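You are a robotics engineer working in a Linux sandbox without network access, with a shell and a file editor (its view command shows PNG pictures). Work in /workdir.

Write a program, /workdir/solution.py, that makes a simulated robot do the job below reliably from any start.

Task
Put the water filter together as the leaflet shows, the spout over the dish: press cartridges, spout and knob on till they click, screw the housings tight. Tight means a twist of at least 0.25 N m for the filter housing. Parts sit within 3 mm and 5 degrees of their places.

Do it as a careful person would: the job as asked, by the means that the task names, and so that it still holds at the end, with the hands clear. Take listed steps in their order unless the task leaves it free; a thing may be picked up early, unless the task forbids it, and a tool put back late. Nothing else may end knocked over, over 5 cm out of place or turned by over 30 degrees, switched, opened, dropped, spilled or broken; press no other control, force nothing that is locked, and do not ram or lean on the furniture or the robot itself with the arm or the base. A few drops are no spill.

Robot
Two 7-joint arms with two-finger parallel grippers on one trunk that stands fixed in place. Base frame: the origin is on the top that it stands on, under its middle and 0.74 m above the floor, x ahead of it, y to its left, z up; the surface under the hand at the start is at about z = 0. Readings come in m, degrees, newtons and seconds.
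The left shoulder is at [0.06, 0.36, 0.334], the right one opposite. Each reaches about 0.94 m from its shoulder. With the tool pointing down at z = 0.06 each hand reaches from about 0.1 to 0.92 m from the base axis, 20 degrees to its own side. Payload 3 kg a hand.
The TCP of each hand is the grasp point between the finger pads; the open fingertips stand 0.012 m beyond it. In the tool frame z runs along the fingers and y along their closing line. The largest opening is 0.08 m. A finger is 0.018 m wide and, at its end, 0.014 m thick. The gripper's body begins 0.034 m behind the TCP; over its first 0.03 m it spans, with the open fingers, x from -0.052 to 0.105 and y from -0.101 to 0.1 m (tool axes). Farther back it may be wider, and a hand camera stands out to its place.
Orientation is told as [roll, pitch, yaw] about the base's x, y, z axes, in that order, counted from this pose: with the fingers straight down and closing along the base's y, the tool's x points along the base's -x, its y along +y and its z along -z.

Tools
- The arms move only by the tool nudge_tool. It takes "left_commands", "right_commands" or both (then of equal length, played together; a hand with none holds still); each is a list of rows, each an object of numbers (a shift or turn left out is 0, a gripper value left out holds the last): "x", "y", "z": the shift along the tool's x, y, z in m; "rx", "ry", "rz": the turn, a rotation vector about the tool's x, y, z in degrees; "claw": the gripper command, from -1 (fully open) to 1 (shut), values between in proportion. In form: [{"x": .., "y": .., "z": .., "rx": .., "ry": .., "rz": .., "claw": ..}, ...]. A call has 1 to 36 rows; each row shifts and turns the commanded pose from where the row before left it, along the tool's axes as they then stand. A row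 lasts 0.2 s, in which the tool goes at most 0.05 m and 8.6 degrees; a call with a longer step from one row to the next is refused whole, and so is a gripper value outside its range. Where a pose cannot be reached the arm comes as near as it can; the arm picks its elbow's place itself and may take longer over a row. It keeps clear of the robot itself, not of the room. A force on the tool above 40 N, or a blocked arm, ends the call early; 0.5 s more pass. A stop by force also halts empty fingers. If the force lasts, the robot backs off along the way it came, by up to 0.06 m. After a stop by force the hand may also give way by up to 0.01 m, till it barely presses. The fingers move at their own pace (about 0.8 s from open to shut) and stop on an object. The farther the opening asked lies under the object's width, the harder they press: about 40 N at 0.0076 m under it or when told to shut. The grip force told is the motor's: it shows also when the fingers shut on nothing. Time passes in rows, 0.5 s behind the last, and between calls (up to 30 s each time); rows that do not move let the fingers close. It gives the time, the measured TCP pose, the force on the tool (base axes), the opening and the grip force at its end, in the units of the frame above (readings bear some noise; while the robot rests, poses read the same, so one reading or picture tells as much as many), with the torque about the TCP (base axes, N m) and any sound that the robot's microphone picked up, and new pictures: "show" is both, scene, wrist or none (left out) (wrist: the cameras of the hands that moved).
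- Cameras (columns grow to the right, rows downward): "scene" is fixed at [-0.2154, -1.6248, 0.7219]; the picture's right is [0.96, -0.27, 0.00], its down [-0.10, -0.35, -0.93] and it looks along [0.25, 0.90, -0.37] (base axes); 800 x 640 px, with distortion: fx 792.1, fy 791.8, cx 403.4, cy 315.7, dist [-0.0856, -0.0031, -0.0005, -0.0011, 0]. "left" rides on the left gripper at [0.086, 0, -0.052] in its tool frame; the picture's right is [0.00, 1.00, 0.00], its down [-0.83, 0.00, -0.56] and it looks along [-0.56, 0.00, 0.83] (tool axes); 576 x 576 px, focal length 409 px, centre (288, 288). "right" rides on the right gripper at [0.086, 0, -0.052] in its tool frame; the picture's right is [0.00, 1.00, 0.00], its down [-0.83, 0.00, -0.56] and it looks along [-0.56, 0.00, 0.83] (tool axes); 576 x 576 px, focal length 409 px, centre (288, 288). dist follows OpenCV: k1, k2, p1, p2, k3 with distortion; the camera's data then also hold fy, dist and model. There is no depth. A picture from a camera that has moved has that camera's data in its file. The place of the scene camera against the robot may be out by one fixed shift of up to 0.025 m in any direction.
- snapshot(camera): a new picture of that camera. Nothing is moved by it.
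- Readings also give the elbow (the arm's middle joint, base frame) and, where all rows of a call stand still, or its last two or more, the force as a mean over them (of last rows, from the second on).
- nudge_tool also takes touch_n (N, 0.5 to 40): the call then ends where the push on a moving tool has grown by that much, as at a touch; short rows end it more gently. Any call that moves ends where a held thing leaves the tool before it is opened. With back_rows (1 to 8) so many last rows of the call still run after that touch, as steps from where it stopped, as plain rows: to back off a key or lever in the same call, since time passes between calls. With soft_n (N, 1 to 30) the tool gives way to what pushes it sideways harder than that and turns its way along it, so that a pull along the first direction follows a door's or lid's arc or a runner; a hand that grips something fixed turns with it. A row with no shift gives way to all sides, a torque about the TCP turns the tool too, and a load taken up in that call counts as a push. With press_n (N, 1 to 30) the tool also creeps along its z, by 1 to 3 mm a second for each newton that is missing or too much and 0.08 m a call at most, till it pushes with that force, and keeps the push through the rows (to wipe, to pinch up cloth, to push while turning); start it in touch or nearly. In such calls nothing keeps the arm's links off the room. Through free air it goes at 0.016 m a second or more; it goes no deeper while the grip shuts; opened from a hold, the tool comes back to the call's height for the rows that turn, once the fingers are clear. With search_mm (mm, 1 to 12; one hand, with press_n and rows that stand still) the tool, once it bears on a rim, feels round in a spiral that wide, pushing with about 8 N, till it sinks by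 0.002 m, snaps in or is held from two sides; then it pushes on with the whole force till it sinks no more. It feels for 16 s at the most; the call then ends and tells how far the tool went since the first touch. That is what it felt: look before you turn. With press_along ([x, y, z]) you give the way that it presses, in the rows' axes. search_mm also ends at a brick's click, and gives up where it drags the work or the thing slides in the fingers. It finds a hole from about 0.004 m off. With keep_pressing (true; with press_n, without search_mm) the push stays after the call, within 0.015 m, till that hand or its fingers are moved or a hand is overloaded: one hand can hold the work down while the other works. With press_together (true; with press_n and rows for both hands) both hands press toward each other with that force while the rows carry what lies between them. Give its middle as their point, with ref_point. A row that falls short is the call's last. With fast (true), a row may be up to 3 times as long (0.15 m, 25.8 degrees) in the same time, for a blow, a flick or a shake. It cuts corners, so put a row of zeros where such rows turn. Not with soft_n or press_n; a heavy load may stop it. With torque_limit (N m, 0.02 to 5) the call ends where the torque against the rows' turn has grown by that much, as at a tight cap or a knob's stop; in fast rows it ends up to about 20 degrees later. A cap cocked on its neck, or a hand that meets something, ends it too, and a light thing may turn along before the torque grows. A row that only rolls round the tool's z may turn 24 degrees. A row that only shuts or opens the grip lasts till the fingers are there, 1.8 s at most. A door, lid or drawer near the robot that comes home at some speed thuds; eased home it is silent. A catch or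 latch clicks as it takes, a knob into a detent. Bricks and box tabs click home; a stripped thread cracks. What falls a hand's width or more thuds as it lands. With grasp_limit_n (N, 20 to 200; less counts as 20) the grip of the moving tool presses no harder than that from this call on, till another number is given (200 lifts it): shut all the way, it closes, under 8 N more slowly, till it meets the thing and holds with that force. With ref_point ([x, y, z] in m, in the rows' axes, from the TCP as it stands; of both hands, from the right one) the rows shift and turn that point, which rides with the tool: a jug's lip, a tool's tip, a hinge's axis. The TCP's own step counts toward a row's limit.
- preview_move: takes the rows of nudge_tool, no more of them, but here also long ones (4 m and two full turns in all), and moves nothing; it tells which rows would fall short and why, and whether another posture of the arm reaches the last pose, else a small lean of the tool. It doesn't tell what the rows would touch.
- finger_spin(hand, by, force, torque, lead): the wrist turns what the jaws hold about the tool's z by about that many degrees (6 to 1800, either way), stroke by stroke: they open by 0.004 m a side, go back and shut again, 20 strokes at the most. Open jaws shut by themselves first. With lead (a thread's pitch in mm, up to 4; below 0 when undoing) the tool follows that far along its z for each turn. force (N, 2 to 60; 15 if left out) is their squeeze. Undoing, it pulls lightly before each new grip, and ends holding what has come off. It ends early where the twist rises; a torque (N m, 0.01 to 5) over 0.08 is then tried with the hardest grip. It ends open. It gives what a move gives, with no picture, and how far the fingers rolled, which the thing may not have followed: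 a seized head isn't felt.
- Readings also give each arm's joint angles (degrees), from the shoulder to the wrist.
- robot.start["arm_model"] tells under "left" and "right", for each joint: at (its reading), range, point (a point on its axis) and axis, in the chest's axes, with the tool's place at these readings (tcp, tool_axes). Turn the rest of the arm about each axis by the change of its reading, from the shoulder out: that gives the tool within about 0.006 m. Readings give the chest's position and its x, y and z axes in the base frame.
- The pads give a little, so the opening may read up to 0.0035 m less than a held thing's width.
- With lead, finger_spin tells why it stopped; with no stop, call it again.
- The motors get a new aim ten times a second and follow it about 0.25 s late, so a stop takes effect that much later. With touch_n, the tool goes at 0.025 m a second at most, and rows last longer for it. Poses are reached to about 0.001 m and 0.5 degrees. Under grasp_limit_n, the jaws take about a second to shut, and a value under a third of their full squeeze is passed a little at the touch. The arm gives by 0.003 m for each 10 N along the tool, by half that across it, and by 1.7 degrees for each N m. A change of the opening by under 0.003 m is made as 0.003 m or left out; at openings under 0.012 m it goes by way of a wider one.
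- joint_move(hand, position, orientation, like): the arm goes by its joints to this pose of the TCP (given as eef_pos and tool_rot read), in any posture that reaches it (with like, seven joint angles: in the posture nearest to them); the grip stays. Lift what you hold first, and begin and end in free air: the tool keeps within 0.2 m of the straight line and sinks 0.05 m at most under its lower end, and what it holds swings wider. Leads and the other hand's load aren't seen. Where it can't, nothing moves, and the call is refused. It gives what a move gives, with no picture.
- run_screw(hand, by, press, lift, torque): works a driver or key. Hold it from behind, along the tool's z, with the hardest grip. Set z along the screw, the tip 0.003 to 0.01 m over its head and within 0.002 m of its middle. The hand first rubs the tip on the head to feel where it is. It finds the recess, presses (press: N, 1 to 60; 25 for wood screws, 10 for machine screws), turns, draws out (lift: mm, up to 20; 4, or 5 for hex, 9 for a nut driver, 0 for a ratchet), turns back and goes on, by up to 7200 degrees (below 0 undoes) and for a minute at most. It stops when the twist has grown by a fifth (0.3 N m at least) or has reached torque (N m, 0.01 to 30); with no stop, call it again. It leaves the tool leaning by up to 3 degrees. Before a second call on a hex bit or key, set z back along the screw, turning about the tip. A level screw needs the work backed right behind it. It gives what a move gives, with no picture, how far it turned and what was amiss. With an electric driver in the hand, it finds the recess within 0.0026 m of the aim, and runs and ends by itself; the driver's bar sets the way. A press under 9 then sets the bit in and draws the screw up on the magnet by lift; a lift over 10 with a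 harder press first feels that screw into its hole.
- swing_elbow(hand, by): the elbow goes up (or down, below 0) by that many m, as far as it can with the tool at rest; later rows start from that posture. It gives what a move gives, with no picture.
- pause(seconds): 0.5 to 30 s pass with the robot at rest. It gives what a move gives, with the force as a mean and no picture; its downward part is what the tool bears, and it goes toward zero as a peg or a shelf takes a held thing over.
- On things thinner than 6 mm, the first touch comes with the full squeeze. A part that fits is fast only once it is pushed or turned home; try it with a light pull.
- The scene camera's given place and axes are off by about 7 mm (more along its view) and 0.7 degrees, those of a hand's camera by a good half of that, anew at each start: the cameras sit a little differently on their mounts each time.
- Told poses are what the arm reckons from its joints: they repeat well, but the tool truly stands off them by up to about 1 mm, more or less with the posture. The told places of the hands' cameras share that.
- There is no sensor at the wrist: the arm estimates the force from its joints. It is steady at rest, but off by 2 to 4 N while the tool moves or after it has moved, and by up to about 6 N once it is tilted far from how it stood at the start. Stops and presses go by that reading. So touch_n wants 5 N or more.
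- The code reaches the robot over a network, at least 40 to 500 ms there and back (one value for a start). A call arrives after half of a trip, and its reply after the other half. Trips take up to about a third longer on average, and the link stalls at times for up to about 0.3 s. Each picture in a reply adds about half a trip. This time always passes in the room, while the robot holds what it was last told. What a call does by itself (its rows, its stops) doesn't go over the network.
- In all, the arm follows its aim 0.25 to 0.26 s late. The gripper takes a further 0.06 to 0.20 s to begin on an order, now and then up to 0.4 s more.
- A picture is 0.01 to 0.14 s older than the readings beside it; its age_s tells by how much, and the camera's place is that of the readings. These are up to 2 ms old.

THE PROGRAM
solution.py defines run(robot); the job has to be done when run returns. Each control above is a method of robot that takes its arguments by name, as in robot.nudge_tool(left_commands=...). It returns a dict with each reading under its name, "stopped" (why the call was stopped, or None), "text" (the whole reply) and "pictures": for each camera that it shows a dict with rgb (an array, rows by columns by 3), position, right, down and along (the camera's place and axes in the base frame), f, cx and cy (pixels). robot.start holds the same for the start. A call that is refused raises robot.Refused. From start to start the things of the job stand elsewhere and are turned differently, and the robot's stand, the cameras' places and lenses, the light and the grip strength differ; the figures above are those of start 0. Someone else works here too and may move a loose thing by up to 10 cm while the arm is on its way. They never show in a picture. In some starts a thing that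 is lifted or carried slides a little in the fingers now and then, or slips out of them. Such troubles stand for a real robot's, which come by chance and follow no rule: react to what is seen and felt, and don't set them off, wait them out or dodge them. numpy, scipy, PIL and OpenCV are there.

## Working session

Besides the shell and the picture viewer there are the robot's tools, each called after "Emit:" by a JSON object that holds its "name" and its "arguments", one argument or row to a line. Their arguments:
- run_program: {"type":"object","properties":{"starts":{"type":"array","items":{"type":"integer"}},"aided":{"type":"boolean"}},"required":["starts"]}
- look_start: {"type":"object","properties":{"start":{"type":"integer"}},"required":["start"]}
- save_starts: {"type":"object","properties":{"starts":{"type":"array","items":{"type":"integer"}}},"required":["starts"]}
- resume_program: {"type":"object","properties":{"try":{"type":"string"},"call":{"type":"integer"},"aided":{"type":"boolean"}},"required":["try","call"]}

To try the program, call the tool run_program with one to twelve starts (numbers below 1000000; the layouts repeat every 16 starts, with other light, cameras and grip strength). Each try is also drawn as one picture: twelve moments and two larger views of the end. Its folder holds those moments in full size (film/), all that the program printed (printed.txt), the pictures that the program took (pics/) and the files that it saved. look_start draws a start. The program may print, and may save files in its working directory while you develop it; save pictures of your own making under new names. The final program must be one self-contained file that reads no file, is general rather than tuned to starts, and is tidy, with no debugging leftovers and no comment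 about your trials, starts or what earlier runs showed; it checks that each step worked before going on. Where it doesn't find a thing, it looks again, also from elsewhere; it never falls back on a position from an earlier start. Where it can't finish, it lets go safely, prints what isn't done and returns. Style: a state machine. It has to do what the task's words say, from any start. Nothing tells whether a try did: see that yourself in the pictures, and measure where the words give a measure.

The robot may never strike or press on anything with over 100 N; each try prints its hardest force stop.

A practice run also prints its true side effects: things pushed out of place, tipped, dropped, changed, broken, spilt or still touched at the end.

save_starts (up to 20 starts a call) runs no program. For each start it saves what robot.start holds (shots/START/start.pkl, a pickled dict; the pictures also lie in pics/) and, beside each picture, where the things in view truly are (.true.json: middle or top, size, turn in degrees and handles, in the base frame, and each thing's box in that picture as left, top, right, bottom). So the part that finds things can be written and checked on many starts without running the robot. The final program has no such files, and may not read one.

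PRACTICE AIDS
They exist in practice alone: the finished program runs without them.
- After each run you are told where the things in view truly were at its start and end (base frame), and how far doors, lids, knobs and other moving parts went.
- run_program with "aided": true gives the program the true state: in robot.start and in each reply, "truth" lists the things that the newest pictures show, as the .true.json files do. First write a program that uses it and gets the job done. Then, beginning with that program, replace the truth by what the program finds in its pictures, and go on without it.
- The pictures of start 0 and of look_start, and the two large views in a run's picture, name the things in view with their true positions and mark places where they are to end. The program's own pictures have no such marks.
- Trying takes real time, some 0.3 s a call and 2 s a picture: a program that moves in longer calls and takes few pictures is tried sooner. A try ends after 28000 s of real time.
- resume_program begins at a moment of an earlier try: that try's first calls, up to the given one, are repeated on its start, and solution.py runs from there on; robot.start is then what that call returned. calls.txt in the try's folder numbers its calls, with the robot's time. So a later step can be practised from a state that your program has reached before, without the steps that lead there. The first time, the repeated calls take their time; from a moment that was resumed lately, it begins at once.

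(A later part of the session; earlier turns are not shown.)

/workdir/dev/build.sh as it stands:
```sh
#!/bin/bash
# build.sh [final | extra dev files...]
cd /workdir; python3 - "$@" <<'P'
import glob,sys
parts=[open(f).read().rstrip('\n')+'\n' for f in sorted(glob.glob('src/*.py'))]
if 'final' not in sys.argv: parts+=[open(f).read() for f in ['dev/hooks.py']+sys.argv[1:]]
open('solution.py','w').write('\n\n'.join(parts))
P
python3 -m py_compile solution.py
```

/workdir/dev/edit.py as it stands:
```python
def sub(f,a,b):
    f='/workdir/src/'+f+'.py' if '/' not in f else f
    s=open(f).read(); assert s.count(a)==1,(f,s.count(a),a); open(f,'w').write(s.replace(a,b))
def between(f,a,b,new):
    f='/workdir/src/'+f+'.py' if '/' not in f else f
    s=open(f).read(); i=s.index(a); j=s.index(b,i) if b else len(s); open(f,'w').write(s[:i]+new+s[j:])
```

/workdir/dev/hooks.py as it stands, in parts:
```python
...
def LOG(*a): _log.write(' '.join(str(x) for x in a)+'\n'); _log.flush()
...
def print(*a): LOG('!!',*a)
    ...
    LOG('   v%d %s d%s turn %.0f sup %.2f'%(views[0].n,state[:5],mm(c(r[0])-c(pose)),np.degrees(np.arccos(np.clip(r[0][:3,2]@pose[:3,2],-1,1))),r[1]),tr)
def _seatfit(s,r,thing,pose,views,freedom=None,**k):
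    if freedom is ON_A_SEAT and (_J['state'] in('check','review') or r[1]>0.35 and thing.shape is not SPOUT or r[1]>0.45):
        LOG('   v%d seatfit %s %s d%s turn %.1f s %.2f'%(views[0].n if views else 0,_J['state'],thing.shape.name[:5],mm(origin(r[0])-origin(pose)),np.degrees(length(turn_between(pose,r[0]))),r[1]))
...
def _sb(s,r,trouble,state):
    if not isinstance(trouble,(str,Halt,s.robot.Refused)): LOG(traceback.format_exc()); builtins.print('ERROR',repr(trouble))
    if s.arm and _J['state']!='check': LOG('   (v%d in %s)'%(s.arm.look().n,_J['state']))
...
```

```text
truly, at the end (base frame, m): seal ring middle [0.187, 0.276, 0.004], turned 7.0 degrees; seal ring middle [0.21, -0.338, 0.004], turned -98.0 degrees; seal ring middle [0.315, 0.009, 0.004], turned -175.0 degrees; drip dish middle [0.421, -0.495, 0.01], turned -106.0 degrees; sediment cartridge middle [0.382, 0.325, 0.017], turned 67.0 degrees; filter housing middle [0.185, -0.068, 0.028], turned 7.0 degrees; carbon cartridge middle [0.173, 0.039, 0.017], turned -134.0 degrees; filter housing middle [0.303, 0.196, 0.028], turned -27.0 degrees; mineral cartridge middle [0.324, 0.101, 0.017], turned 64.0 degrees; filter housing middle [0.52, 0.139, 0.028], turned 160.0 degrees; spout middle [0.179, -0.192, 0.009], turned 69.0 degrees; tap knob middle [0.274, -0.072, 0.013], turned 140.0 degrees
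ERROR TypeError('_seatfit() takes from 5 to 6 positional arguments but 7 were given')
ERROR TypeError('_seatfit() takes from 5 to 6 positional arguments but 7 were given')
ERROR TypeError('_seatfit() takes from 5 to 6 positional arguments but 7 were given')
ERROR TypeError('_seatfit() takes from 5 to 6 positional arguments but 7 were given')
ERROR TypeError('_seatfit() takes from 5 to 6 positional arguments but 7 were given')
ERROR TypeError('_seatfit() takes from 5 to 6 positional arguments but 7 were given')
ERROR TypeError('_seatfit() takes from 5 to 6 positional arguments but 7 were given')
ERROR TypeError('_seatfit() takes from 5 to 6 positional arguments but 7 were given')
ERROR TypeError('_seatfit() takes from 5 to 6 positional arguments but 7 were given')
ERROR TypeError('_seatfit() takes from 5 to 6 positional arguments but 7 were given')
ERROR TypeError('_seatfit() takes from 5 to 6 positional arguments but 7 were given')
ERROR TypeError('_seatfit() takes from 5 to 6 positional arguments but 7 were given')
ERROR TypeError('_seatfit() takes from 5 to 6 positional arguments but 7 were given')
ERROR TypeError('_seatfit() takes from 5 to 6 positional arguments but 7 were given')
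ERROR TypeError('_seatfit() takes from 5 to 6 positional arguments but 7 were given')
ERROR TypeError('_seatfit() takes from 5 to 6 positional arguments but 7 were given')
ERROR TypeError('_seatfit() takes from 5 to 6 positional arguments but 7 were given')
ERROR TypeError('_seatfit() takes from 5 to 6 positional arguments but 7 were given')
ERROR TypeError('_seatfit() takes from 5 to 6 positional arguments but 7 were given')
ERROR TypeError('_seatfit() takes from 5 to 6 positional arguments but 7 were given')
ERROR TypeError('_seatfit() takes from 5 to 6 positional arguments but 7 were given')
setbacks 21 open 12

start 127: the program ran to its end; ended at 1721 s after 790 calls; force stops 0; side effects: none; picture: runs/037_start127/film.png
truly, at the start (base frame, m): seal ring middle [0.3, -0.075, 0.004], turned -16.0 degrees; seal ring middle [0.217, 0.167, 0.004], turned 130.0 degrees; seal ring middle [0.238, -0.329, 0.004], turned -137.0 degrees; drip dish middle [0.33, -0.47, 0.01], turned 25.0 degrees; sediment cartridge middle [0.299, 0.055, 0.017], turned -76.0 degrees; filter housing middle [0.304, 0.282, 0.028], turned -177.0 degrees; carbon cartridge middle [0.545, 0.37, 0.017], turned -66.0 degrees; filter housing middle [0.057, 0.2, 0.028], turned 134.0 degrees; mineral cartridge middle [0.162, 0.028, 0.017], turned -88.0 degrees; filter housing middle [0.428, 0.283, 0.028], turned 120.0 degrees; spout middle [0.313, -0.147, 0.015], turned -95.0 degrees; tap knob middle [0.504, -0.132, 0.013], turned 19.0 degrees; leaflet middle [0.655, -0.027, 0.133], turned -87.0 degrees; spout rest middle [0.4, -0.35, 0.014], turned -90.0 degrees
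truly, at the end (base frame, m): seal ring middle [0.3, -0.075, 0.004], turned -16.0 degrees; seal ring middle [0.217, 0.167, 0.004], turned 130.0 degrees; seal ring middle [0.238, -0.329, 0.004], turned -137.0 degrees; drip dish middle [0.33, -0.47, 0.01], turned 25.0 degrees; sediment cartridge middle [0.299, 0.055, 0.017], turned -76.0 degrees; filter housing middle [0.304, 0.282, 0.028], turned -177.0 degrees; carbon cartridge middle [0.545, 0.37, 0.017], turned -66.0 degrees; filter housing middle [0.057, 0.2, 0.028], turned 134.0 degrees; mineral cartridge middle [0.162, 0.028, 0.017], turned -88.0 degrees; filter housing middle [0.428, 0.283, 0.028], turned 120.0 degrees; spout middle [0.313, -0.147, 0.015], turned -95.0 degrees; tap knob middle [0.504, -0.132, 0.013], turned 19.0 degrees
ERROR TypeError('_seatfit() takes from 5 to 6 positional arguments but 7 were given')
ERROR TypeError('_seatfit() takes from 5 to 6 positional arguments but 7 were given')
ERROR TypeError('_seatfit() takes from 5 to 6 positional arguments but 7 were given')
ERROR TypeError('_seatfit() takes from 5 to 6 positional arguments but 7 were given')
ERROR TypeError('_seatfit() takes from 5 to 6 positional arguments but 7 were given')
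ERROR TypeError('_seatfit() takes from 5 to 6 positional arguments but 7 were given')
ERROR TypeError('_seatfit() takes from 5 to 6 positional arguments but 7 were given')
ERROR TypeError('_seatfit() takes from 5 to 6 positional arguments but 7 were given')
ERROR TypeError('_seatfit() takes from 5 to 6 positional arguments but 7 were given')
ERROR TypeError('_seatfit() takes from 5 to 6 positional arguments but 7 were given')
ERROR TypeError('_seatfit() takes from 5 to 6 positional arguments but 7 were given')
ERROR TypeError('_seatfit() takes from 5 to 6 positional arguments but 7 were given')
ERROR TypeError('_seatfit() takes from 5 to 6 positional arguments but 7 were given')
ERROR TypeError('_seatfit() takes from 5 to 6 positional arguments but 7 were given')
ERROR TypeError('_seatfit() takes from 5 to 6 positional arguments but 7 were given')
ERROR TypeError('_seatfit() takes from 5 to 6 positional arguments but 7 were given')
ERROR TypeError('_seatfit() takes from 5 to 6 positional arguments but 7 were given')
ERROR TypeError('_seatfit() takes from 5 to 6 positional arguments but 7 were given')
ERROR TypeError('_seatfit() takes from 5 to 6 positional arguments but 7 were given')
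ERROR TypeError('_seatfit() takes from 5 to 6 positional arguments but 7 were given')
ERROR TypeError('_seatfit() takes from 5 to 6 positional arguments but 7 were given')
setbacks 21 open 12

start 128: the program ran to its end; ended at 1622 s after 791 calls; force stops 0; side effects: none; picture: runs/037_start128/film.png
truly, at the start (base frame, m): seal ring middle [0.192, -0.5, 0.004], turned -36.0 degrees; seal ring middle [0.212, -0.297, 0.004], turned -8.0 degrees; drip dish middle [0.302, -0.499, 0.01], turned -41.0 degrees; sediment cartridge middle [0.461, 0.128, 0.017], turned -101.0 degrees; filter housing middle [0.082, 0.22, 0.028], turned -9.0 degrees; carbon cartridge middle [0.325, 0.126, 0.017], turned 12.0 degrees; mineral cartridge middle [0.327, 0.322, 0.017], turned 171.0 degrees; filter housing middle [0.504, 0.273, 0.028], turned -45.0 degrees; spout middle [0.419, -0.09, 0.075], turned -102.0 degrees; tap knob middle [0.267, -0.135, 0.013], turned 117.0 degrees; leaflet middle [0.619, -0.11, 0.133], turned -90.0 degrees; spout rest middle [0.35, -0.4, 0.014], turned -90.0 degrees
truly, at the end (base frame, m): seal ring middle [0.104, -0.149, 0.004], turned -34.0 degrees; seal ring middle [0.192, -0.5, 0.004], turned -36.0 degrees; seal ring middle [0.212, -0.297, 0.004], turned -8.0 degrees; drip dish middle [0.302, -0.499, 0.01], turned -41.0 degrees; sediment cartridge middle [0.461, 0.128, 0.017], turned -101.0 degrees; filter housing middle [0.082, 0.22, 0.028], turned -9.0 degrees; carbon cartridge middle [0.325, 0.126, 0.017], turned 12.0 degrees; filter housing middle [0.142, 0.055, 0.028], turned -158.0 degrees; mineral cartridge middle [0.327, 0.322, 0.017], turned 171.0 degrees; filter housing middle [0.504, 0.273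, 0.028], turned -45.0 degrees; spout middle [0.419, -0.09, 0.075], turned -102.0 degrees; tap knob middle [0.267, -0.135, 0.013], turned 117.0 degrees
ERROR TypeError('_seatfit() takes from 5 to 6 positional arguments but 7 were given')
ERROR TypeError('_seatfit() takes from 5 to 6 positional arguments but 7 were given')
ERROR TypeError('_seatfit() takes from 5 to 6 positional arguments but 7 were given')
ERROR TypeError('_seatfit() takes from 5 to 6 positional arguments but 7 were given')
ERROR TypeError('_seatfit() takes from 5 to 6 positional arguments but 7 were given')
ERROR TypeError('_seatfit() takes from 5 to 6 positional arguments but 7 were given')
ERROR TypeError('_seatfit() takes from 5 to 6 positional arguments but 7 were given')
ERROR TypeError('_seatfit() takes from 5 to 6 positional arguments but 7 were given')
ERROR TypeError('_seatfit() takes from 5 to 6 positional arguments but 7 were given')
ERROR TypeError('_seatfit() takes from 5 to 6 positional arguments but 7 were given')
ERROR TypeError('_seatfit() takes from 5 to 6 positional arguments but 7 were given')
ERROR TypeError('_seatfit() takes from 5 to 6 positional arguments but 7 were given')
ERROR TypeError('_seatfit() takes from 5 to 6 positional arguments but 7 were given')
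ERROR TypeError('_seatfit() takes from 5 to 6 positional arguments but 7 were given')
ERROR TypeError('_seatfit() takes from 5 to 6 positional arguments but 7 were given')
ERROR TypeError('_seatfit() takes from 5 to 6 positional arguments but 7 were given')
ERROR TypeError('_seatfit() takes from 5 to 6 positional arguments but 7 were given')
ERROR TypeError('_seatfit() takes from 5 to 6 positional arguments but 7 were given')
ERROR TypeError('_seatfit() takes from 5 to 6 positional arguments but 7 were given')
ERROR TypeError('_seatfit() takes from 5 to 6 positional arguments but 7 were given')
ERROR TypeError('_seatfit() takes from 5 to 6 positional arguments but 7 were given')
setbacks 21 open 12

start 129: the program ran to its end; ended at 1469 s after 789 calls; force stops 0; side effects: none; picture: runs/037_start129/film.png
truly, at the start (base frame, m): seal ring middle [0.292, 0.124, 0.004], turned 83.0 degrees; seal ring middle [0.121, 0.112, 0.004], turned 1.0 degrees; seal ring middle [0.157, 0.012, 0.004], turned -34.0 degrees; drip dish middle [0.188, -0.243, 0.01], turned -17.0 degrees; sediment cartridge middle [0.362, 0.441, 0.017], turned -44.0 degrees; filter housing middle [0.54, 0.433, 0.028], turned 37.0 degrees; carbon cartridge middle [0.532, 0.186, 0.017], turned 49.0 degrees; filter housing middle [0.231, 0.337, 0.028], turned -122.0 degrees; mineral cartridge middle [0.513, 0.118, 0.017], turned -173.0 degrees; filter housing middle [0.407, 0.317, 0.028], turned 147.0 degrees; spout middle [0.441, -0.259, 0.016], turned 103.0 degrees; tap knob middle [0.274, 0.018, 0.013], turned 118.0 degrees; leaflet middle [0.669, 0.04, 0.133], turned -90.0 degrees
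truly, at the end (base frame, m): seal ring middle [0.292, 0.124, 0.004], turned 83.0 degrees; seal ring middle [0.121, 0.112, 0.004], turned 1.0 degrees; seal ring middle [0.157, 0.012, 0.004], turned -34.0 degrees; drip dish middle [0.188, -0.243, 0.01], turned -17.0 degrees; sediment cartridge middle [0.362, 0.441, 0.017], turned -44.0 degrees; filter housing middle [0.54, 0.433, 0.028], turned 37.0 degrees; carbon cartridge middle [0.532, 0.186, 0.017], turned 49.0 degrees; filter housing middle [0.231, 0.337, 0.028], turned -122.0 degrees; mineral cartridge middle [0.513, 0.118, 0.017], turned -173.0 degrees; filter housing middle [0.407, 0.317, 0.028], turned 147.0 degrees; spout middle [0.441, -0.259, 0.016], turned 103.0 degrees; tap knob middle [0.274, 0.018, 0.013], turned 118.0 degrees
ERROR TypeError('_seatfit() takes from 5 to 6 positional arguments but 7 were given')
ERROR TypeError('_seatfit() takes from 5 to 6 positional arguments but 7 were given')
ERROR TypeError('_seatfit() takes from 5 to 6 positional arguments but 7 were given')
ERROR TypeError('_seatfit() takes from 5 to 6 positional arguments but 7 were given')
ERROR TypeError('_seatfit() takes from 5 to 6 positional arguments but 7 were given')
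ERROR TypeError('_seatfit() takes from 5 to 6 positional arguments but 7 were given')
ERROR TypeError('_seatfit() takes from 5 to 6 positional arguments but 7 were given')
ERROR TypeError('_seatfit() takes from 5 to 6 positional arguments but 7 were given')
ERROR TypeError('_seatfit() takes from 5 to 6 positional arguments but 7 were given')
ERROR TypeError('_seatfit() takes from 5 to 6 positional arguments but 7 were given')
ERROR TypeError('_seatfit() takes from 5 to 6 positional arguments but 7 were given')
ERROR TypeError('_seatfit() takes from 5 to 6 positional arguments but 7 were given')
ERROR TypeError('_seatfit() takes from 5 to 6 positional arguments but 7 were given')
ERROR TypeError('_seatfit() takes from 5 to 6 positional arguments but 7 were given')
ERROR TypeError('_seatfit() takes from 5 to 6 positional arguments but 7 were given')
ERROR TypeError('_seatfit() takes from 5 to 6 positional arguments but 7 were given')
ERROR TypeError('_seatfit() takes from 5 to 6 positional arguments but 7 were given')
ERROR TypeError('_seatfit() takes from 5 to 6 positional arguments but 7 were given')
ERROR TypeError('_seatfit() takes from 5 to 6 positional arguments but 7 were given')
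ERROR TypeError('_seatfit() takes from 5 to 6 positional arguments but 7 were given')
ERROR TypeError('_seatfit() takes from 5 to 6 positional arguments but 7 were given')
setbacks 21 open 12

start 130: the program ran to its end; ended at 1683 s after 789 calls; force stops 0; side effects: none; picture: runs/037_start130/film.png
truly, at the start (base frame, m): seal ring middle [0.295, 0.059, 0.004], turned -179.0 degrees; seal ring middle [0.207, 0.16, 0.004], turned -176.0 degrees; seal ring middle [0.285, -0.042, 0.004], turned 69.0 degrees; drip dish middle [0.227, -0.223, 0.01], turned 39.0 degrees; sediment cartridge middle [0.393, 0.419, 0.017], turned -68.0 degrees; filter housing middle [0.344, 0.264, 0.028], turned 43.0 degrees; carbon cartridge middle [0.492, 0.195, 0.017], turned 86.0 degrees; filter housing middle [0.192, 0.27, 0.028], turned 107.0 degrees; mineral cartridge middle [0.499, 0.04, 0.017], turned 158.0 degrees; filter housing middle [0.596, 0.344, 0.028], turned 89.0 degrees; spout middle [0.36, -0.396, 0.009], turned 144.0 degrees; tap knob middle [0.594, -0.237, 0.013], turned -81.0 degrees; spout rest middle [0.406, -0.293, 0.014], turned -91.0 degrees; leaflet middle [0.659, 0.042, 0.133], turned -88.0 degrees
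truly, at the end (base frame, m): seal ring middle [0.295, 0.059, 0.004], turned -179.0 degrees; seal ring middle [0.207, 0.16, 0.004], turned -176.0 degrees; seal ring middle [0.285, -0.042, 0.004], turned 69.0 degrees; drip dish middle [0.227, -0.223, 0.01], turned 39.0 degrees; sediment cartridge middle [0.393, 0.419, 0.017], turned -68.0 degrees; filter housing middle [0.344, 0.264, 0.028], turned 43.0 degrees; carbon cartridge middle [0.492, 0.195, 0.017], turned 86.0 degrees; filter housing middle [0.192, 0.27, 0.028], turned 107.0 degrees; mineral cartridge middle [0.499, 0.04, 0.017], turned 158.0 degrees; filter housing middle [0.596, 0.344, 0.028], turned 89.0 degrees; spout middle [0.36, -0.396, 0.009], turned 144.0 degrees; tap knob middle [0.594, -0.237, 0.013], turned -81.0 degrees
ERROR TypeError('_seatfit() takes from 5 to 6 positional arguments but 7 were given')
ERROR TypeError('_seatfit() takes from 5 to 6 positional arguments but 7 were given')
ERROR TypeError('_seatfit() takes from 5 to 6 positional arguments but 7 were given')
ERROR TypeError('_seatfit() takes from 5 to 6 positional arguments but 7 were given')
ERROR TypeError('_seatfit() takes from 5 to 6 positional arguments but 7 were given')
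ERROR TypeError('_seatfit() takes from 5 to 6 positional arguments but 7 were given')
ERROR TypeError('_seatfit() takes from 5 to 6 positional arguments but 7 were given')
ERROR TypeError('_seatfit() takes from 5 to 6 positional arguments but 7 were given')
ERROR TypeError('_seatfit() takes from 5 to 6 positional arguments but 7 were given')
ERROR TypeError('_seatfit() takes from 5 to 6 positional arguments but 7 were given')
ERROR TypeError('_seatfit() takes from 5 to 6 positional arguments but 7 were given')
ERROR TypeError('_seatfit() takes from 5 to 6 positional arguments but 7 were given')
ERROR TypeError('_seatfit() takes from 5 to 6 positional arguments but 7 were given')
ERROR TypeError('_seatfit() takes from 5 to 6 positional arguments but 7 were given')
ERROR TypeError('_seatfit() takes from 5 to 6 positional arguments but 7 were given')
ERROR TypeError('_seatfit() takes from 5 to 6 positional arguments but 7 were given')
ERROR TypeError('_seatfit() takes from 5 to 6 positional arguments but 7 were given')
ERROR TypeError('_seatfit() takes from 5 to 6 positional arguments but 7 were given')
ERROR TypeError('_seatfit() takes from 5 to 6 positional arguments but 7 were given')
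ERROR TypeError('_seatfit() takes from 5 to 6 positional arguments but 7 were given')
ERROR TypeError('_seatfit() takes from 5 to 6 positional arguments but 7 were given')
setbacks 21 open 12

start 131: the program ran to its end; ended at 1794 s after 791 calls; force stops 0; side effects: none; picture: runs/037_start131/film.png
truly, at the start (base frame, m): seal ring middle [0.505, -0.182, 0.004], turned 110.0 degrees; seal ring middle [0.128, 0.105, 0.004], turned -111.0 degrees; seal ring middle [0.181, -0.096, 0.004], turned -127.0 degrees; drip dish middle [0.297, -0.396, 0.01], turned -145.0 degrees; sediment cartridge middle [0.161, -0.001, 0.017], turned -155.0 degrees; filter housing middle [0.34, 0.287, 0.028], turned 91.0 degrees; carbon cartridge middle [0.299, 0.125, 0.017], turned -32.0 degrees; filter housing middle [0.439, 0.203, 0.028], turned -131.0 degrees; mineral cartridge middle [0.31, -0.03, 0.017], turned -127.0 degrees; filter housing middle [0.217, 0.305, 0.028], turned 61.0 degrees; spout middle [0.301, -0.184, 0.009], turned 98.0 degrees; leaflet middle [0.674, -0.083, 0.133], turned -91.0 degrees; spout rest middle [0.4, -0.35, 0.014], turned -90.0 degrees
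truly, at the end (base frame, m): seal ring middle [0.505, -0.182, 0.004], turned 110.0 degrees; seal ring middle [0.128, 0.105, 0.004], turned -111.0 degrees; seal ring middle [0.181, -0.096, 0.004], turned -127.0 degrees; drip dish middle [0.297, -0.396, 0.01], turned -145.0 degrees; sediment cartridge middle [0.161, -0.001, 0.017], turned -155.0 degrees; filter housing middle [0.34, 0.287, 0.028], turned 91.0 degrees; carbon cartridge middle [0.299, 0.125, 0.017], turned -32.0 degrees; filter housing middle [0.439, 0.203, 0.028], turned -131.0 degrees; mineral cartridge middle [0.31, -0.03, 0.017], turned -127.0 degrees; filter housing middle [0.217, 0.305, 0.028], turned 61.0 degrees; spout middle [0.301, -0.184, 0.009], turned 98.0 degrees
ERROR TypeError('_seatfit() takes from 5 to 6 positional arguments but 7 were given')
ERROR TypeError('_seatfit() takes from 5 to 6 positional arguments but 7 were given')
ERROR TypeError('_seatfit() takes from 5 to 6 positional arguments but 7 were given')
ERROR TypeError('_seatfit() takes from 5 to 6 positional arguments but 7 were given')
ERROR TypeError('_seatfit() takes from 5 to 6 positional arguments but 7 were given')
ERROR TypeError('_seatfit() takes from 5 to 6 positional arguments but 7 were given')
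ERROR TypeError('_seatfit() takes from 5 to 6 positional arguments but 7 were given')
ERROR TypeError('_seatfit() takes from 5 to 6 positional arguments but 7 were given')
ERROR TypeError('_seatfit() takes from 5 to 6 positional arguments but 7 were given')
ERROR TypeError('_seatfit() takes from 5 to 6 positional arguments but 7 were given')
ERROR TypeError('_seatfit() takes from 5 to 6 positional arguments but 7 were given')
ERROR TypeError('_seatfit() takes from 5 to 6 positional arguments but 7 were given')
ERROR TypeError('_seatfit() takes from 5 to 6 positional arguments but 7 were given')
ERROR TypeError('_seatfit() takes from 5 to 6 positional arguments but 7 were given')
ERROR TypeError('_seatfit() takes from 5 to 6 positional arguments but 7 were given')
ERROR TypeError('_seatfit() takes from 5 to 6 positional arguments but 7 were given')
ERROR TypeError('_seatfit() takes from 5 to 6 positional arguments but 7 were given')
ERROR TypeError('_seatfit() takes from 5 to 6 positional arguments but 7 were given')
ERROR TypeError('_seatfit() takes from 5 to 6 positional arguments but 7 were given')
ERROR TypeError('_seatfit() takes from 5 to 6 positional arguments but 7 were given')
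ERROR TypeError('_seatfit() takes from 5 to 6 positional arguments but 7 were given')
setbacks 21 open 12
```

```bash
cd /workdir; python3 - <<'P'
import sys; sys.path.insert(0,'dev')
from edit import *
sub('/workdir/dev/hooks.py',"def _seatfit(s,r,thing,pose,views,freedom=None,**k):","def _seatfit(s,r,thing,pose,views,freedom=None,*a,**k):")
sub('/workdir/dev/hooks.py',"LOG(traceback.format_exc()); builtins.print('ERROR',repr(trouble))","LOG(traceback.format_exc()); builtins.print('ERROR',repr(trouble)[:100]); s.setbacks+=10")
P
bash dev/build.sh; rm -rf runs/037_start12[1-9] runs/037_start13*; df -h /workdir | tail -1
```

```text
/dev/vda        252G   11G   71G  14% /
```

Emit:
{"name": "run_program", "arguments": {
  "starts": [120],
  "aided": true
}}

```text
start 120: the program ran to its end; ended at 1844 s after 684 calls; force stops 0; side effects: none; picture: runs/038_start120/film.png
truly, at the start (base frame, m): seal ring middle [0.5, -0.196, 0.004], turned 17.0 degrees; seal ring middle [0.232, -0.12, 0.004], turned 38.0 degrees; seal ring middle [0.204, -0.015, 0.004], turned 6.0 degrees; sediment cartridge middle [0.494, -0.039, 0.017], turned 100.0 degrees; filter housing middle [0.272, 0.125, 0.028], turned 32.0 degrees; carbon cartridge middle [0.484, 0.073, 0.017], turned 11.0 degrees; filter housing middle [0.439, 0.143, 0.028], turned 10.0 degrees; mineral cartridge middle [0.119, 0.143, 0.017], turned 24.0 degrees; filter housing middle [0.409, 0.256, 0.028], turned -81.0 degrees; spout middle [0.392, -0.521, 0.009], turned -150.0 degrees; tap knob middle [0.318, 0.003, 0.013], turned -37.0 degrees; leaflet middle [0.666, -0.103, 0.133], turned -89.0 degrees; spout rest middle [0.324, -0.426, 0.014], turned -114.0 degrees
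truly, at the end (base frame, m): seal ring middle [0.418, -0.151, 0.034], turned 20.0 degrees; seal ring middle [0.418, -0.066, 0.034], turned 41.0 degrees; seal ring middle [0.418, 0.019, 0.034], turned 7.0 degrees; drip dish middle [0.389, -0.222, 0.032], turned -162.0 degrees; filter housing middle [0.418, 0.02, 0.087], turned 149.0 degrees; filter housing middle [0.418, -0.065, 0.087], turned 162.0 degrees; filter housing middle [0.418, -0.15, 0.087], turned 163.0 degrees; spout middle [0.421, -0.222, 0.105], turned -90.0 degrees; tap knob middle [0.43, -0.278, 0.043], turned 38.0 degrees
setbacks 4 open 0
```

```bash
cd /workdir; cat dev/lg.sh; grep -n "!!\|LOOK\|SURVEY\|END" runs/038_start120/log.txt | cut -c1-170
```

```text
#!/bin/bash
# lg.sh run : compact log; only the plans that had something odd
python3 - "$@" <<'P'
import sys,glob,re
full='-a' in sys.argv
for a in sys.argv[1:]:
  if a=='-a': continue
  for d in (glob.glob(f'/workdir/runs/{a}') or sorted(glob.glob(f'/workdir/runs/{a}*'))):
    t=open(d+'/log.txt').read(); blocks=re.split(r'\n(?=PLAN|NO PLAN|END)',t); print('==',d.split('/')[-1],len(blocks)-2,'plans',blocks[-1].strip()[:40])
    for b in blocks:
        odd='!!' in b or 'REVIEW' in b or 'Traceback' in b or 'limit' in b or 'blocked' in b or 'push' in b[:20] or 'search' in b or 'heard: th' in b or 'missing [\'' in b
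        odd=odd or any(float(x)<0.4 for x in re.findall(r'(?<!base) sup ([\d.]+)',b)) or any(max(map(abs,map(float,x.split()[:2])))>2.6 for x in re.findall(r'truth-fit \(([^)]*)\)',b))
        if odd or full: print('\n'.join(l[:190] for l in b.strip().split('\n') if full or not re.match(r'\s+(width|hop err|press \d+  h|heard: snap|stopped: the twist|stopped: .*it sank)|RECOVER',l)))
P
1:SURVEY
9:SURVEYED ['white', 'black', 'green'] missing [] base (409.8 -120.0 -0.0) ['(2.9 0.2 -2.0)', '(0.5 1.2 -8.7)']
39:LOOK_AGAIN
65:!! Setback: the green cartridge isn't where it was
67:LOOK_AGAIN
90:!! Setback: the way is out of reach
163:!! Setback: the way is out of reach
171:!! Setback: stopped in row 4 (right hand): the held thing left the tool; the commanded pose is now the measured one
175:LOOK_AGAIN
286:END clock 1843 real 1817
```

Emit:
{"name": "run_program", "arguments": {
  "starts": [121,122,123,124,125,126,127,128,129,130,131,132],
  "aided": true
}}

```text
start 121: the program ran to its end; ended at 1564 s after 632 calls; force stops 0; side effects: none; picture: runs/039_start121/film.png
truly, at the start (base frame, m): seal ring middle [0.5, 0.154, 0.004], turned 32.0 degrees; seal ring middle [0.249, 0.15, 0.004], turned 155.0 degrees; seal ring middle [0.498, -0.078, 0.004], turned 168.0 degrees; drip dish middle [0.302, -0.37, 0.01], turned -4.0 degrees; sediment cartridge middle [0.282, 0.008, 0.017], turned -120.0 degrees; filter housing middle [0.361, 0.161, 0.028], turned -171.0 degrees; carbon cartridge middle [0.326, 0.351, 0.017], turned -114.0 degrees; filter housing middle [0.498, 0.305, 0.028], turned 169.0 degrees; mineral cartridge middle [0.167, 0.103, 0.017], turned 147.0 degrees; filter housing middle [0.189, 0.255, 0.028], turned -108.0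 degrees; spout middle [0.512, -0.007, 0.014], turned 77.0 degrees; tap knob middle [0.44, -0.448, 0.013], turned 105.0 degrees; leaflet middle [0.669, -0.06, 0.133], turned -90.0 degrees; spout rest middle [0.4, -0.35, 0.014], turned -90.0 degrees
truly, at the end (base frame, m): seal ring middle [0.418, 0.07, 0.034], turned 30.0 degrees; seal ring middle [0.419, -0.015, 0.034], turned 156.0 degrees; seal ring middle [0.419, -0.1, 0.034], turned 163.0 degrees; drip dish middle [0.388, -0.171, 0.032], turned 101.0 degrees; filter housing middle [0.418, 0.07, 0.087], turned 119.0 degrees; filter housing middle [0.418, -0.015, 0.087], turned -116.0 degrees; filter housing middle [0.418, -0.1, 0.087], turned 110.0 degrees; spout middle [0.421, -0.172, 0.105], turned -90.0 degrees; tap knob middle [0.43, -0.228, 0.043], turned 61.0 degrees
setbacks 7 open 0

start 122: the program ran to its end; ended at 1320 s after 641 calls; force stops 0; side effects: none; picture: runs/039_start122/film.png
truly, at the start (base frame, m): seal ring middle [0.198, 0.112, 0.004], turned -96.0 degrees; seal ring middle [0.128, -0.118, 0.004], turned -31.0 degrees; seal ring middle [0.202, 0.021, 0.004], turned 180.0 degrees; drip dish middle [0.496, -0.134, 0.01], turned 124.0 degrees; sediment cartridge middle [0.201, 0.349, 0.017], turned -107.0 degrees; filter housing middle [0.256, 0.212, 0.028], turned 7.0 degrees; carbon cartridge middle [0.337, 0.308, 0.017], turned -100.0 degrees; filter housing middle [0.517, 0.233, 0.028], turned 94.0 degrees; mineral cartridge middle [0.303, 0.064, 0.017], turned -55.0 degrees; filter housing middle [0.097, 0.181, 0.028], turned 5.0 degrees; spout middle [0.219, -0.106, 0.009], turned 49.0 degrees; tap knob middle [0.508, 0.025, 0.013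], turned 164.0 degrees; leaflet middle [0.669, -0.005, 0.133], turned -91.0 degrees; spout rest middle [0.4, -0.25, 0.014], turned -90.0 degrees
truly, at the end (base frame, m): seal ring middle [0.419, 0.085, 0.034], turned -96.0 degrees; seal ring middle [0.418, 0.17, 0.034], turned -18.0 degrees; seal ring middle [0.418, -0.001, 0.034], turned -179.0 degrees; drip dish middle [0.496, -0.134, 0.01], turned 124.0 degrees; sediment cartridge middle [0.256, 0.348, 0.017], turned 91.0 degrees; filter housing middle [0.548, 0.428, 0.028], turned 90.0 degrees; carbon cartridge middle [0.418, 0.085, 0.073], turned 73.0 degrees; filter housing middle [0.517, 0.233, 0.028], turned 94.0 degrees; mineral cartridge middle [0.418, 0.001, 0.073], turned -22.0 degrees; filter housing middle [0.097, 0.181, 0.028], turned 5.0 degrees; spout middle [0.219, -0.106, 0.01], turned 49.0 degrees; tap knob middle [0.508, 0.025, 0.013], turned 164.0 degrees
setbacks 7 open 7

start 123: the program ran to its end; ended at 1325 s after 551 calls; force stops 3, the hardest at 40 N; side effects: none; picture: runs/039_start123/film.png
truly, at the start (base frame, m): seal ring middle [0.248, 0.044, 0.004], turned -7.0 degrees; seal ring middle [0.182, -0.059, 0.004], turned -52.0 degrees; seal ring middle [0.306, -0.1, 0.004], turned 95.0 degrees; drip dish middle [0.306, -0.302, 0.01], turned -94.0 degrees; sediment cartridge middle [0.327, -0.006, 0.017], turned -86.0 degrees; filter housing middle [0.308, 0.165, 0.028], turned -172.0 degrees; carbon cartridge middle [0.512, 0.242, 0.017], turned -63.0 degrees; filter housing middle [0.329, 0.31, 0.028], turned -142.0 degrees; mineral cartridge middle [0.331, 0.079, 0.043], turned 179.0 degrees; spout middle [0.18, -0.17, 0.009], turned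 -154.0 degrees; tap knob middle [0.524, -0.107, 0.013], turned 123.0 degrees; leaflet middle [0.663, -0.108, 0.133], turned -88.0 degrees; spout rest middle [0.4, -0.35, 0.014], turned -90.0 degrees
truly, at the end (base frame, m): seal ring middle [0.418, 0.071, 0.034], turned -2.0 degrees; seal ring middle [0.418, -0.015, 0.034], turned -52.0 degrees; seal ring middle [0.417, -0.099, 0.034], turned 92.0 degrees; drip dish middle [0.39, -0.173, 0.032], turned -140.0 degrees; filter housing middle [0.418, -0.1, 0.087], turned -152.0 degrees; filter housing middle [0.418, -0.015, 0.087], turned 163.0 degrees; filter housing middle [0.418, 0.07, 0.087], turned 101.0 degrees; spout middle [0.421, -0.172, 0.105], turned -89.0 degrees; tap knob middle [0.43, -0.228, 0.043], turned 79.0 degrees
setbacks 1 open 0

start 124: the program ran to its end; ended at 1276 s after 549 calls; force stops 0; side effects: none; picture: runs/039_start124/film.png
truly, at the start (base frame, m): seal ring middle [0.293, -0.167, 0.004], turned 147.0 degrees; seal ring middle [0.515, -0.125, 0.004], turned -162.0 degrees; seal ring middle [0.513, -0.265, 0.004], turned 6.0 degrees; drip dish middle [0.195, -0.278, 0.01], turned -122.0 degrees; sediment cartridge middle [0.228, 0.224, 0.017], turned -21.0 degrees; filter housing middle [0.587, 0.253, 0.028], turned -45.0 degrees; carbon cartridge middle [0.195, -0.033, 0.017], turned 178.0 degrees; filter housing middle [0.205, 0.297, 0.028], turned -91.0 degrees; mineral cartridge middle [0.291, 0.079, 0.017], turned 68.0 degrees; filter housing middle [0.405, 0.241, 0.028], turned -147.0 degrees; spout middle [0.49, -0.133, 0.075], turned 162.0 degrees; tap knob middle [0.188, -0.101, 0.013], turned 96.0 degrees; leaflet middle [0.669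, -0.06, 0.133], turned -90.0 degrees; spout rest middle [0.4, -0.35, 0.014], turned -90.0 degrees
truly, at the end (base frame, m): seal ring middle [0.417, -0.1, 0.034], turned 177.0 degrees; seal ring middle [0.418, 0.071, 0.034], turned -160.0 degrees; seal ring middle [0.418, -0.016, 0.034], turned 1.0 degrees; drip dish middle [0.39, -0.172, 0.032], turned 162.0 degrees; filter housing middle [0.418, -0.015, 0.087], turned 178.0 degrees; filter housing middle [0.418, -0.1, 0.087], turned 179.0 degrees; filter housing middle [0.418, 0.07, 0.087], turned 163.0 degrees; spout middle [0.421, -0.172, 0.105], turned -90.0 degrees; tap knob middle [0.43, -0.228, 0.043], turned 67.0 degrees; tea basket middle [0.3, 0.85, 0.031], turned -90.0 degrees
setbacks 1 open 0

start 125: the program ran to its end; ended at 1607 s after 663 calls; force stops 0; side effects: none; picture: runs/039_start125/film.png
truly, at the start (base frame, m): seal ring middle [0.507, 0.211, 0.004], turned -77.0 degrees; seal ring middle [0.297, 0.099, 0.004], turned 76.0 degrees; drip dish middle [0.2, -0.228, 0.01], turned -48.0 degrees; sediment cartridge middle [0.555, 0.42, 0.017], turned 142.0 degrees; filter housing middle [0.432, 0.523, 0.028], turned 95.0 degrees; carbon cartridge middle [0.387, 0.407, 0.017], turned -136.0 degrees; filter housing middle [0.268, 0.349, 0.028], turned 136.0 degrees; mineral cartridge middle [0.2, 0.471, 0.017], turned -137.0 degrees; filter housing middle [0.289, 0.215, 0.028], turned 82.0 degrees; spout middle [0.479, -0.229, 0.015], turned -124.0 degrees; tap knob middle [0.546, -0.135, 0.013], turned -99.0 degrees; leaflet middle [0.669, 0.14, 0.133], turned -90.0 degrees; spout rest middle [0.47, -0.179, 0.014], turned -90.0 degrees
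truly, at the end (base frame, m): seal ring middle [0.418, 0.186, 0.034], turned -71.0 degrees; seal ring middle [0.419, 0.27, 0.034], turned -92.0 degrees; seal ring middle [0.418, 0.1, 0.034], turned 78.0 degrees; drip dish middle [0.389, 0.029, 0.032], turned -92.0 degrees; filter housing middle [0.418, 0.27, 0.087], turned -107.0 degrees; filter housing middle [0.418, 0.1, 0.087], turned 174.0 degrees; filter housing middle [0.418, 0.185, 0.087], turned 104.0 degrees; spout middle [0.421, 0.028, 0.105], turned -90.0 degrees; tap knob middle [0.43, -0.028, 0.043], turned -157.0 degrees
setbacks 2 open 0

start 126: the program ran to its end; ended at 1748 s after 748 calls; force stops 0; side effects: none; picture: runs/039_start126/film.png
truly, at the start (base frame, m): seal ring middle [0.187, 0.276, 0.004], turned 7.0 degrees; seal ring middle [0.21, -0.338, 0.004], turned -98.0 degrees; seal ring middle [0.315, 0.009, 0.004], turned -175.0 degrees; drip dish middle [0.421, -0.495, 0.01], turned -106.0 degrees; sediment cartridge middle [0.382, 0.325, 0.017], turned 67.0 degrees; filter housing middle [0.185, -0.068, 0.028], turned 7.0 degrees; carbon cartridge middle [0.173, 0.039, 0.017], turned -134.0 degrees; filter housing middle [0.303, 0.196, 0.028], turned -27.0 degrees; mineral cartridge middle [0.324, 0.101, 0.017], turned 64.0 degrees; filter housing middle [0.52, 0.139, 0.028], turned 160.0 degrees; spout middle [0.179, -0.192, 0.009], turned 69.0 degrees; tap knob middle [0.274, -0.072, 0.013], turned 140.0 degrees; leaflet middle [0.586, -0.154, 0.133], turned -97.0 degrees; spout rest middle [0.4, -0.35, 0.014], turned -90.0 degrees
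truly, at the end (base frame, m): seal ring middle [0.419, 0.07, 0.034], turned 6.0 degrees; seal ring middle [0.418, -0.1, 0.034], turned -105.0 degrees; seal ring middle [0.418, -0.015, 0.034], turned -174.0 degrees; drip dish middle [0.389, -0.171, 0.032], turned -133.0 degrees; filter housing middle [0.418, -0.1, 0.087], turned -19.0 degrees; filter housing middle [0.418, 0.07, 0.087], turned -133.0 degrees; filter housing middle [0.418, -0.015, 0.087], turned -93.0 degrees; spout middle [0.421, -0.171, 0.105], turned -93.0 degrees; tap knob middle [0.43, -0.228, 0.043], turned 35.0 degrees
setbacks 4 open 0

start 127: the program ran to its end; ended at 1749 s after 716 calls; force stops 0; side effects: none; picture: runs/039_start127/film.png
truly, at the start (base frame, m): seal ring middle [0.3, -0.075, 0.004], turned -16.0 degrees; seal ring middle [0.217, 0.167, 0.004], turned 130.0 degrees; seal ring middle [0.238, -0.329, 0.004], turned -137.0 degrees; drip dish middle [0.33, -0.47, 0.01], turned 25.0 degrees; sediment cartridge middle [0.299, 0.055, 0.017], turned -76.0 degrees; filter housing middle [0.304, 0.282, 0.028], turned -177.0 degrees; carbon cartridge middle [0.545, 0.37, 0.017], turned -66.0 degrees; filter housing middle [0.057, 0.2, 0.028], turned 134.0 degrees; mineral cartridge middle [0.162, 0.028, 0.017], turned -88.0 degrees; filter housing middle [0.428, 0.283, 0.028], turned 120.0 degrees; spout middle [0.313, -0.147, 0.015], turned -95.0 degrees; tap knob middle [0.504, -0.132, 0.013], turned 19.0 degrees; leaflet middle [0.655, -0.027, 0.133], turned -87.0 degrees; spout rest middle [0.4, -0.35, 0.014], turned -90.0 degrees
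truly, at the end (base frame, m): seal ring middle [0.418, -0.099, 0.034], turned -18.0 degrees; seal ring middle [0.418, 0.071, 0.034], turned 130.0 degrees; seal ring middle [0.418, -0.014, 0.034], turned -17.0 degrees; drip dish middle [0.389, -0.171, 0.032], turned -20.0 degrees; filter housing middle [0.418, -0.015, 0.087], turned -153.0 degrees; filter housing middle [0.418, -0.1, 0.087], turned -119.0 degrees; filter housing middle [0.418, 0.07, 0.087], turned 156.0 degrees; spout middle [0.421, -0.172, 0.105], turned -90.0 degrees; tap knob middle [0.43, -0.228, 0.043], turned 140.0 degrees
setbacks 5 open 0

start 128: the program ran to its end; ended at 1721 s after 758 calls; force stops 0; side effects: none; picture: runs/039_start128/film.png
truly, at the start (base frame, m): seal ring middle [0.192, -0.5, 0.004], turned -36.0 degrees; seal ring middle [0.212, -0.297, 0.004], turned -8.0 degrees; drip dish middle [0.302, -0.499, 0.01], turned -41.0 degrees; sediment cartridge middle [0.461, 0.128, 0.017], turned -101.0 degrees; filter housing middle [0.082, 0.22, 0.028], turned -9.0 degrees; carbon cartridge middle [0.325, 0.126, 0.017], turned 12.0 degrees; mineral cartridge middle [0.327, 0.322, 0.017], turned 171.0 degrees; filter housing middle [0.504, 0.273, 0.028], turned -45.0 degrees; spout middle [0.419, -0.09, 0.075], turned -102.0 degrees; tap knob middle [0.267, -0.135, 0.013], turned 117.0 degrees; leaflet middle [0.619, -0.11, 0.133], turned -90.0 degrees; spout rest middle [0.35, -0.4, 0.014], turned -90.0 degrees
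truly, at the end (base frame, m): seal ring middle [0.369, -0.065, 0.034], turned 160.0 degrees; seal ring middle [0.368, 0.02, 0.034], turned -31.0 degrees; seal ring middle [0.368, -0.15, 0.034], turned 33.0 degrees; drip dish middle [0.34, -0.221, 0.032], turned -85.0 degrees; filter housing middle [0.368, -0.065, 0.087], turned -168.0 degrees; filter housing middle [0.368, 0.02, 0.087], turned -83.0 degrees; filter housing middle [0.368, -0.15, 0.087], turned -151.0 degrees; spout middle [0.371, -0.222, 0.105], turned -90.0 degrees; tap knob middle [0.38, -0.278, 0.043], turned -106.0 degrees
setbacks 10 open 0

start 129: the program ran to its end; ended at 1406 s after 608 calls; force stops 0; side effects: none; picture: runs/039_start129/film.png
truly, at the start (base frame, m): seal ring middle [0.292, 0.124, 0.004], turned 83.0 degrees; seal ring middle [0.121, 0.112, 0.004], turned 1.0 degrees; seal ring middle [0.157, 0.012, 0.004], turned -34.0 degrees; drip dish middle [0.188, -0.243, 0.01], turned -17.0 degrees; sediment cartridge middle [0.362, 0.441, 0.017], turned -44.0 degrees; filter housing middle [0.54, 0.433, 0.028], turned 37.0 degrees; carbon cartridge middle [0.532, 0.186, 0.017], turned 49.0 degrees; filter housing middle [0.231, 0.337, 0.028], turned -122.0 degrees; mineral cartridge middle [0.513, 0.118, 0.017], turned -173.0 degrees; filter housing middle [0.407, 0.317, 0.028], turned 147.0 degrees; spout middle [0.441, -0.259, 0.016], turned 103.0 degrees; tap knob middle [0.274, 0.018, 0.013], turned 118.0 degrees; leaflet middle [0.669, 0.04, 0.133], turned -90.0 degrees
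truly, at the end (base frame, m): seal ring middle [0.417, 0.085, 0.034], turned 88.0 degrees; seal ring middle [0.418, 0.17, 0.034], turned 0.0 degrees; seal ring middle [0.418, -0.001, 0.034], turned -28.0 degrees; drip dish middle [0.389, -0.072, 0.032], turned -74.0 degrees; filter housing middle [0.418, 0.0, 0.087], turned -136.0 degrees; filter housing middle [0.418, 0.085, 0.087], turned 153.0 degrees; filter housing middle [0.418, 0.17, 0.087], turned -121.0 degrees; spout middle [0.421, -0.072, 0.105], turned -90.0 degrees; tap knob middle [0.43, -0.128, 0.043], turned 25.0 degrees
setbacks 2 open 0

start 130: the program ran to its end; ended at 2383 s after 918 calls; force stops 0; side effects: none; picture: runs/039_start130/film.png
truly, at the start (base frame, m): seal ring middle [0.295, 0.059, 0.004], turned -179.0 degrees; seal ring middle [0.207, 0.16, 0.004], turned -176.0 degrees; seal ring middle [0.285, -0.042, 0.004], turned 69.0 degrees; drip dish middle [0.227, -0.223, 0.01], turned 39.0 degrees; sediment cartridge middle [0.393, 0.419, 0.017], turned -68.0 degrees; filter housing middle [0.344, 0.264, 0.028], turned 43.0 degrees; carbon cartridge middle [0.492, 0.195, 0.017], turned 86.0 degrees; filter housing middle [0.192, 0.27, 0.028], turned 107.0 degrees; mineral cartridge middle [0.499, 0.04, 0.017], turned 158.0 degrees; filter housing middle [0.596, 0.344, 0.028], turned 89.0 degrees; spout middle [0.36, -0.396, 0.009], turned 144.0 degrees; tap knob middle [0.594, -0.237, 0.013], turned -81.0 degrees; spout rest middle [0.406, -0.293, 0.014], turned -91.0 degrees; leaflet middle [0.659, 0.042, 0.133], turned -88.0 degrees
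truly, at the end (base frame, m): seal ring middle [0.417, 0.085, 0.034], turned 180.0 degrees; seal ring middle [0.418, 0.17, 0.034], turned -177.0 degrees; seal ring middle [0.419, -0.001, 0.034], turned 68.0 degrees; drip dish middle [0.389, -0.072, 0.032], turned 56.0 degrees; filter housing middle [0.418, 0.0, 0.087], turned -119.0 degrees; filter housing middle [0.418, 0.085, 0.087], turned -118.0 degrees; filter housing middle [0.418, 0.17, 0.087], turned -160.0 degrees; spout middle [0.421, -0.072, 0.105], turned -90.0 degrees; tap knob middle [0.43, -0.128, 0.043], turned -22.0 degrees
setbacks 9 open 0

start 131: the program ran to its end; ended at 1376 s after 563 calls; force stops 0; side effects: none; picture: runs/039_start131/film.png
truly, at the start (base frame, m): seal ring middle [0.505, -0.182, 0.004], turned 110.0 degrees; seal ring middle [0.128, 0.105, 0.004], turned -111.0 degrees; seal ring middle [0.181, -0.096, 0.004], turned -127.0 degrees; drip dish middle [0.297, -0.396, 0.01], turned -145.0 degrees; sediment cartridge middle [0.161, -0.001, 0.017], turned -155.0 degrees; filter housing middle [0.34, 0.287, 0.028], turned 91.0 degrees; carbon cartridge middle [0.299, 0.125, 0.017], turned -32.0 degrees; filter housing middle [0.439, 0.203, 0.028], turned -131.0 degrees; mineral cartridge middle [0.31, -0.03, 0.017], turned -127.0 degrees; filter housing middle [0.217, 0.305, 0.028], turned 61.0 degrees; spout middle [0.301, -0.184, 0.009], turned 98.0 degrees; leaflet middle [0.674, -0.083, 0.133], turned -91.0 degrees; spout rest middle [0.4, -0.35, 0.014], turned -90.0 degrees
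truly, at the end (base frame, m): seal ring middle [0.419, -0.1, 0.034], turned 109.0 degrees; seal ring middle [0.418, 0.069, 0.034], turned -112.0 degrees; seal ring middle [0.418, -0.015, 0.034], turned -126.0 degrees; drip dish middle [0.39, -0.172, 0.032], turned 156.0 degrees; filter housing middle [0.418, -0.015, 0.087], turned -151.0 degrees; filter housing middle [0.418, 0.07, 0.087], turned 163.0 degrees; filter housing middle [0.418, -0.1, 0.087], turned -130.0 degrees; spout middle [0.421, -0.172, 0.105], turned -90.0 degrees; tap knob middle [0.43, -0.228, 0.043], turned -135.0 degrees
setbacks 0 open 0

start 132: the program ran to its end; ended at 1712 s after 773 calls; force stops 0; side effects: none; picture: runs/039_start132/film.png
truly, at the start (base frame, m): seal ring middle [0.455, 0.068, 0.004], turned 106.0 degrees; seal ring middle [0.185, 0.001, 0.004], turned -14.0 degrees; seal ring middle [0.076, -0.098, 0.004], turned -83.0 degrees; drip dish middle [0.197, -0.262, 0.01], turned -144.0 degrees; sediment cartridge middle [0.054, 0.145, 0.017], turned 159.0 degrees; filter housing middle [0.508, 0.282, 0.028], turned -11.0 degrees; carbon cartridge middle [0.368, 0.273, 0.017], turned 86.0 degrees; filter housing middle [0.242, 0.378, 0.028], turned -42.0 degrees; mineral cartridge middle [0.215, 0.109, 0.017], turned -15.0 degrees; filter housing middle [0.254, 0.257, 0.028], turned 151.0 degrees; spout middle [0.071, -0.201, 0.009], turned -19.0 degrees; tap knob middle [0.259, -0.061, 0.013], turned 118.0 degrees; leaflet middle [0.621, -0.026, 0.133], turned -88.0 degrees; spout rest middle [0.35, -0.3, 0.014], turned -90.0 degrees
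truly, at the end (base frame, m): seal ring middle [0.368, 0.036, 0.034], turned 110.0 degrees; seal ring middle [0.368, -0.05, 0.034], turned -15.0 degrees; seal ring middle [0.368, 0.121, 0.034], turned -89.0 degrees; drip dish middle [0.34, -0.123, 0.032], turned 96.0 degrees; filter housing middle [0.368, 0.035, 0.087], turned -125.0 degrees; filter housing middle [0.368, -0.05, 0.087], turned 144.0 degrees; filter housing middle [0.368, 0.12, 0.087], turned 128.0 degrees; spout middle [0.371, -0.122, 0.105], turned -89.0 degrees; tap knob middle [0.38, -0.178, 0.043], turned -75.0 degrees
setbacks 5 open 0
```

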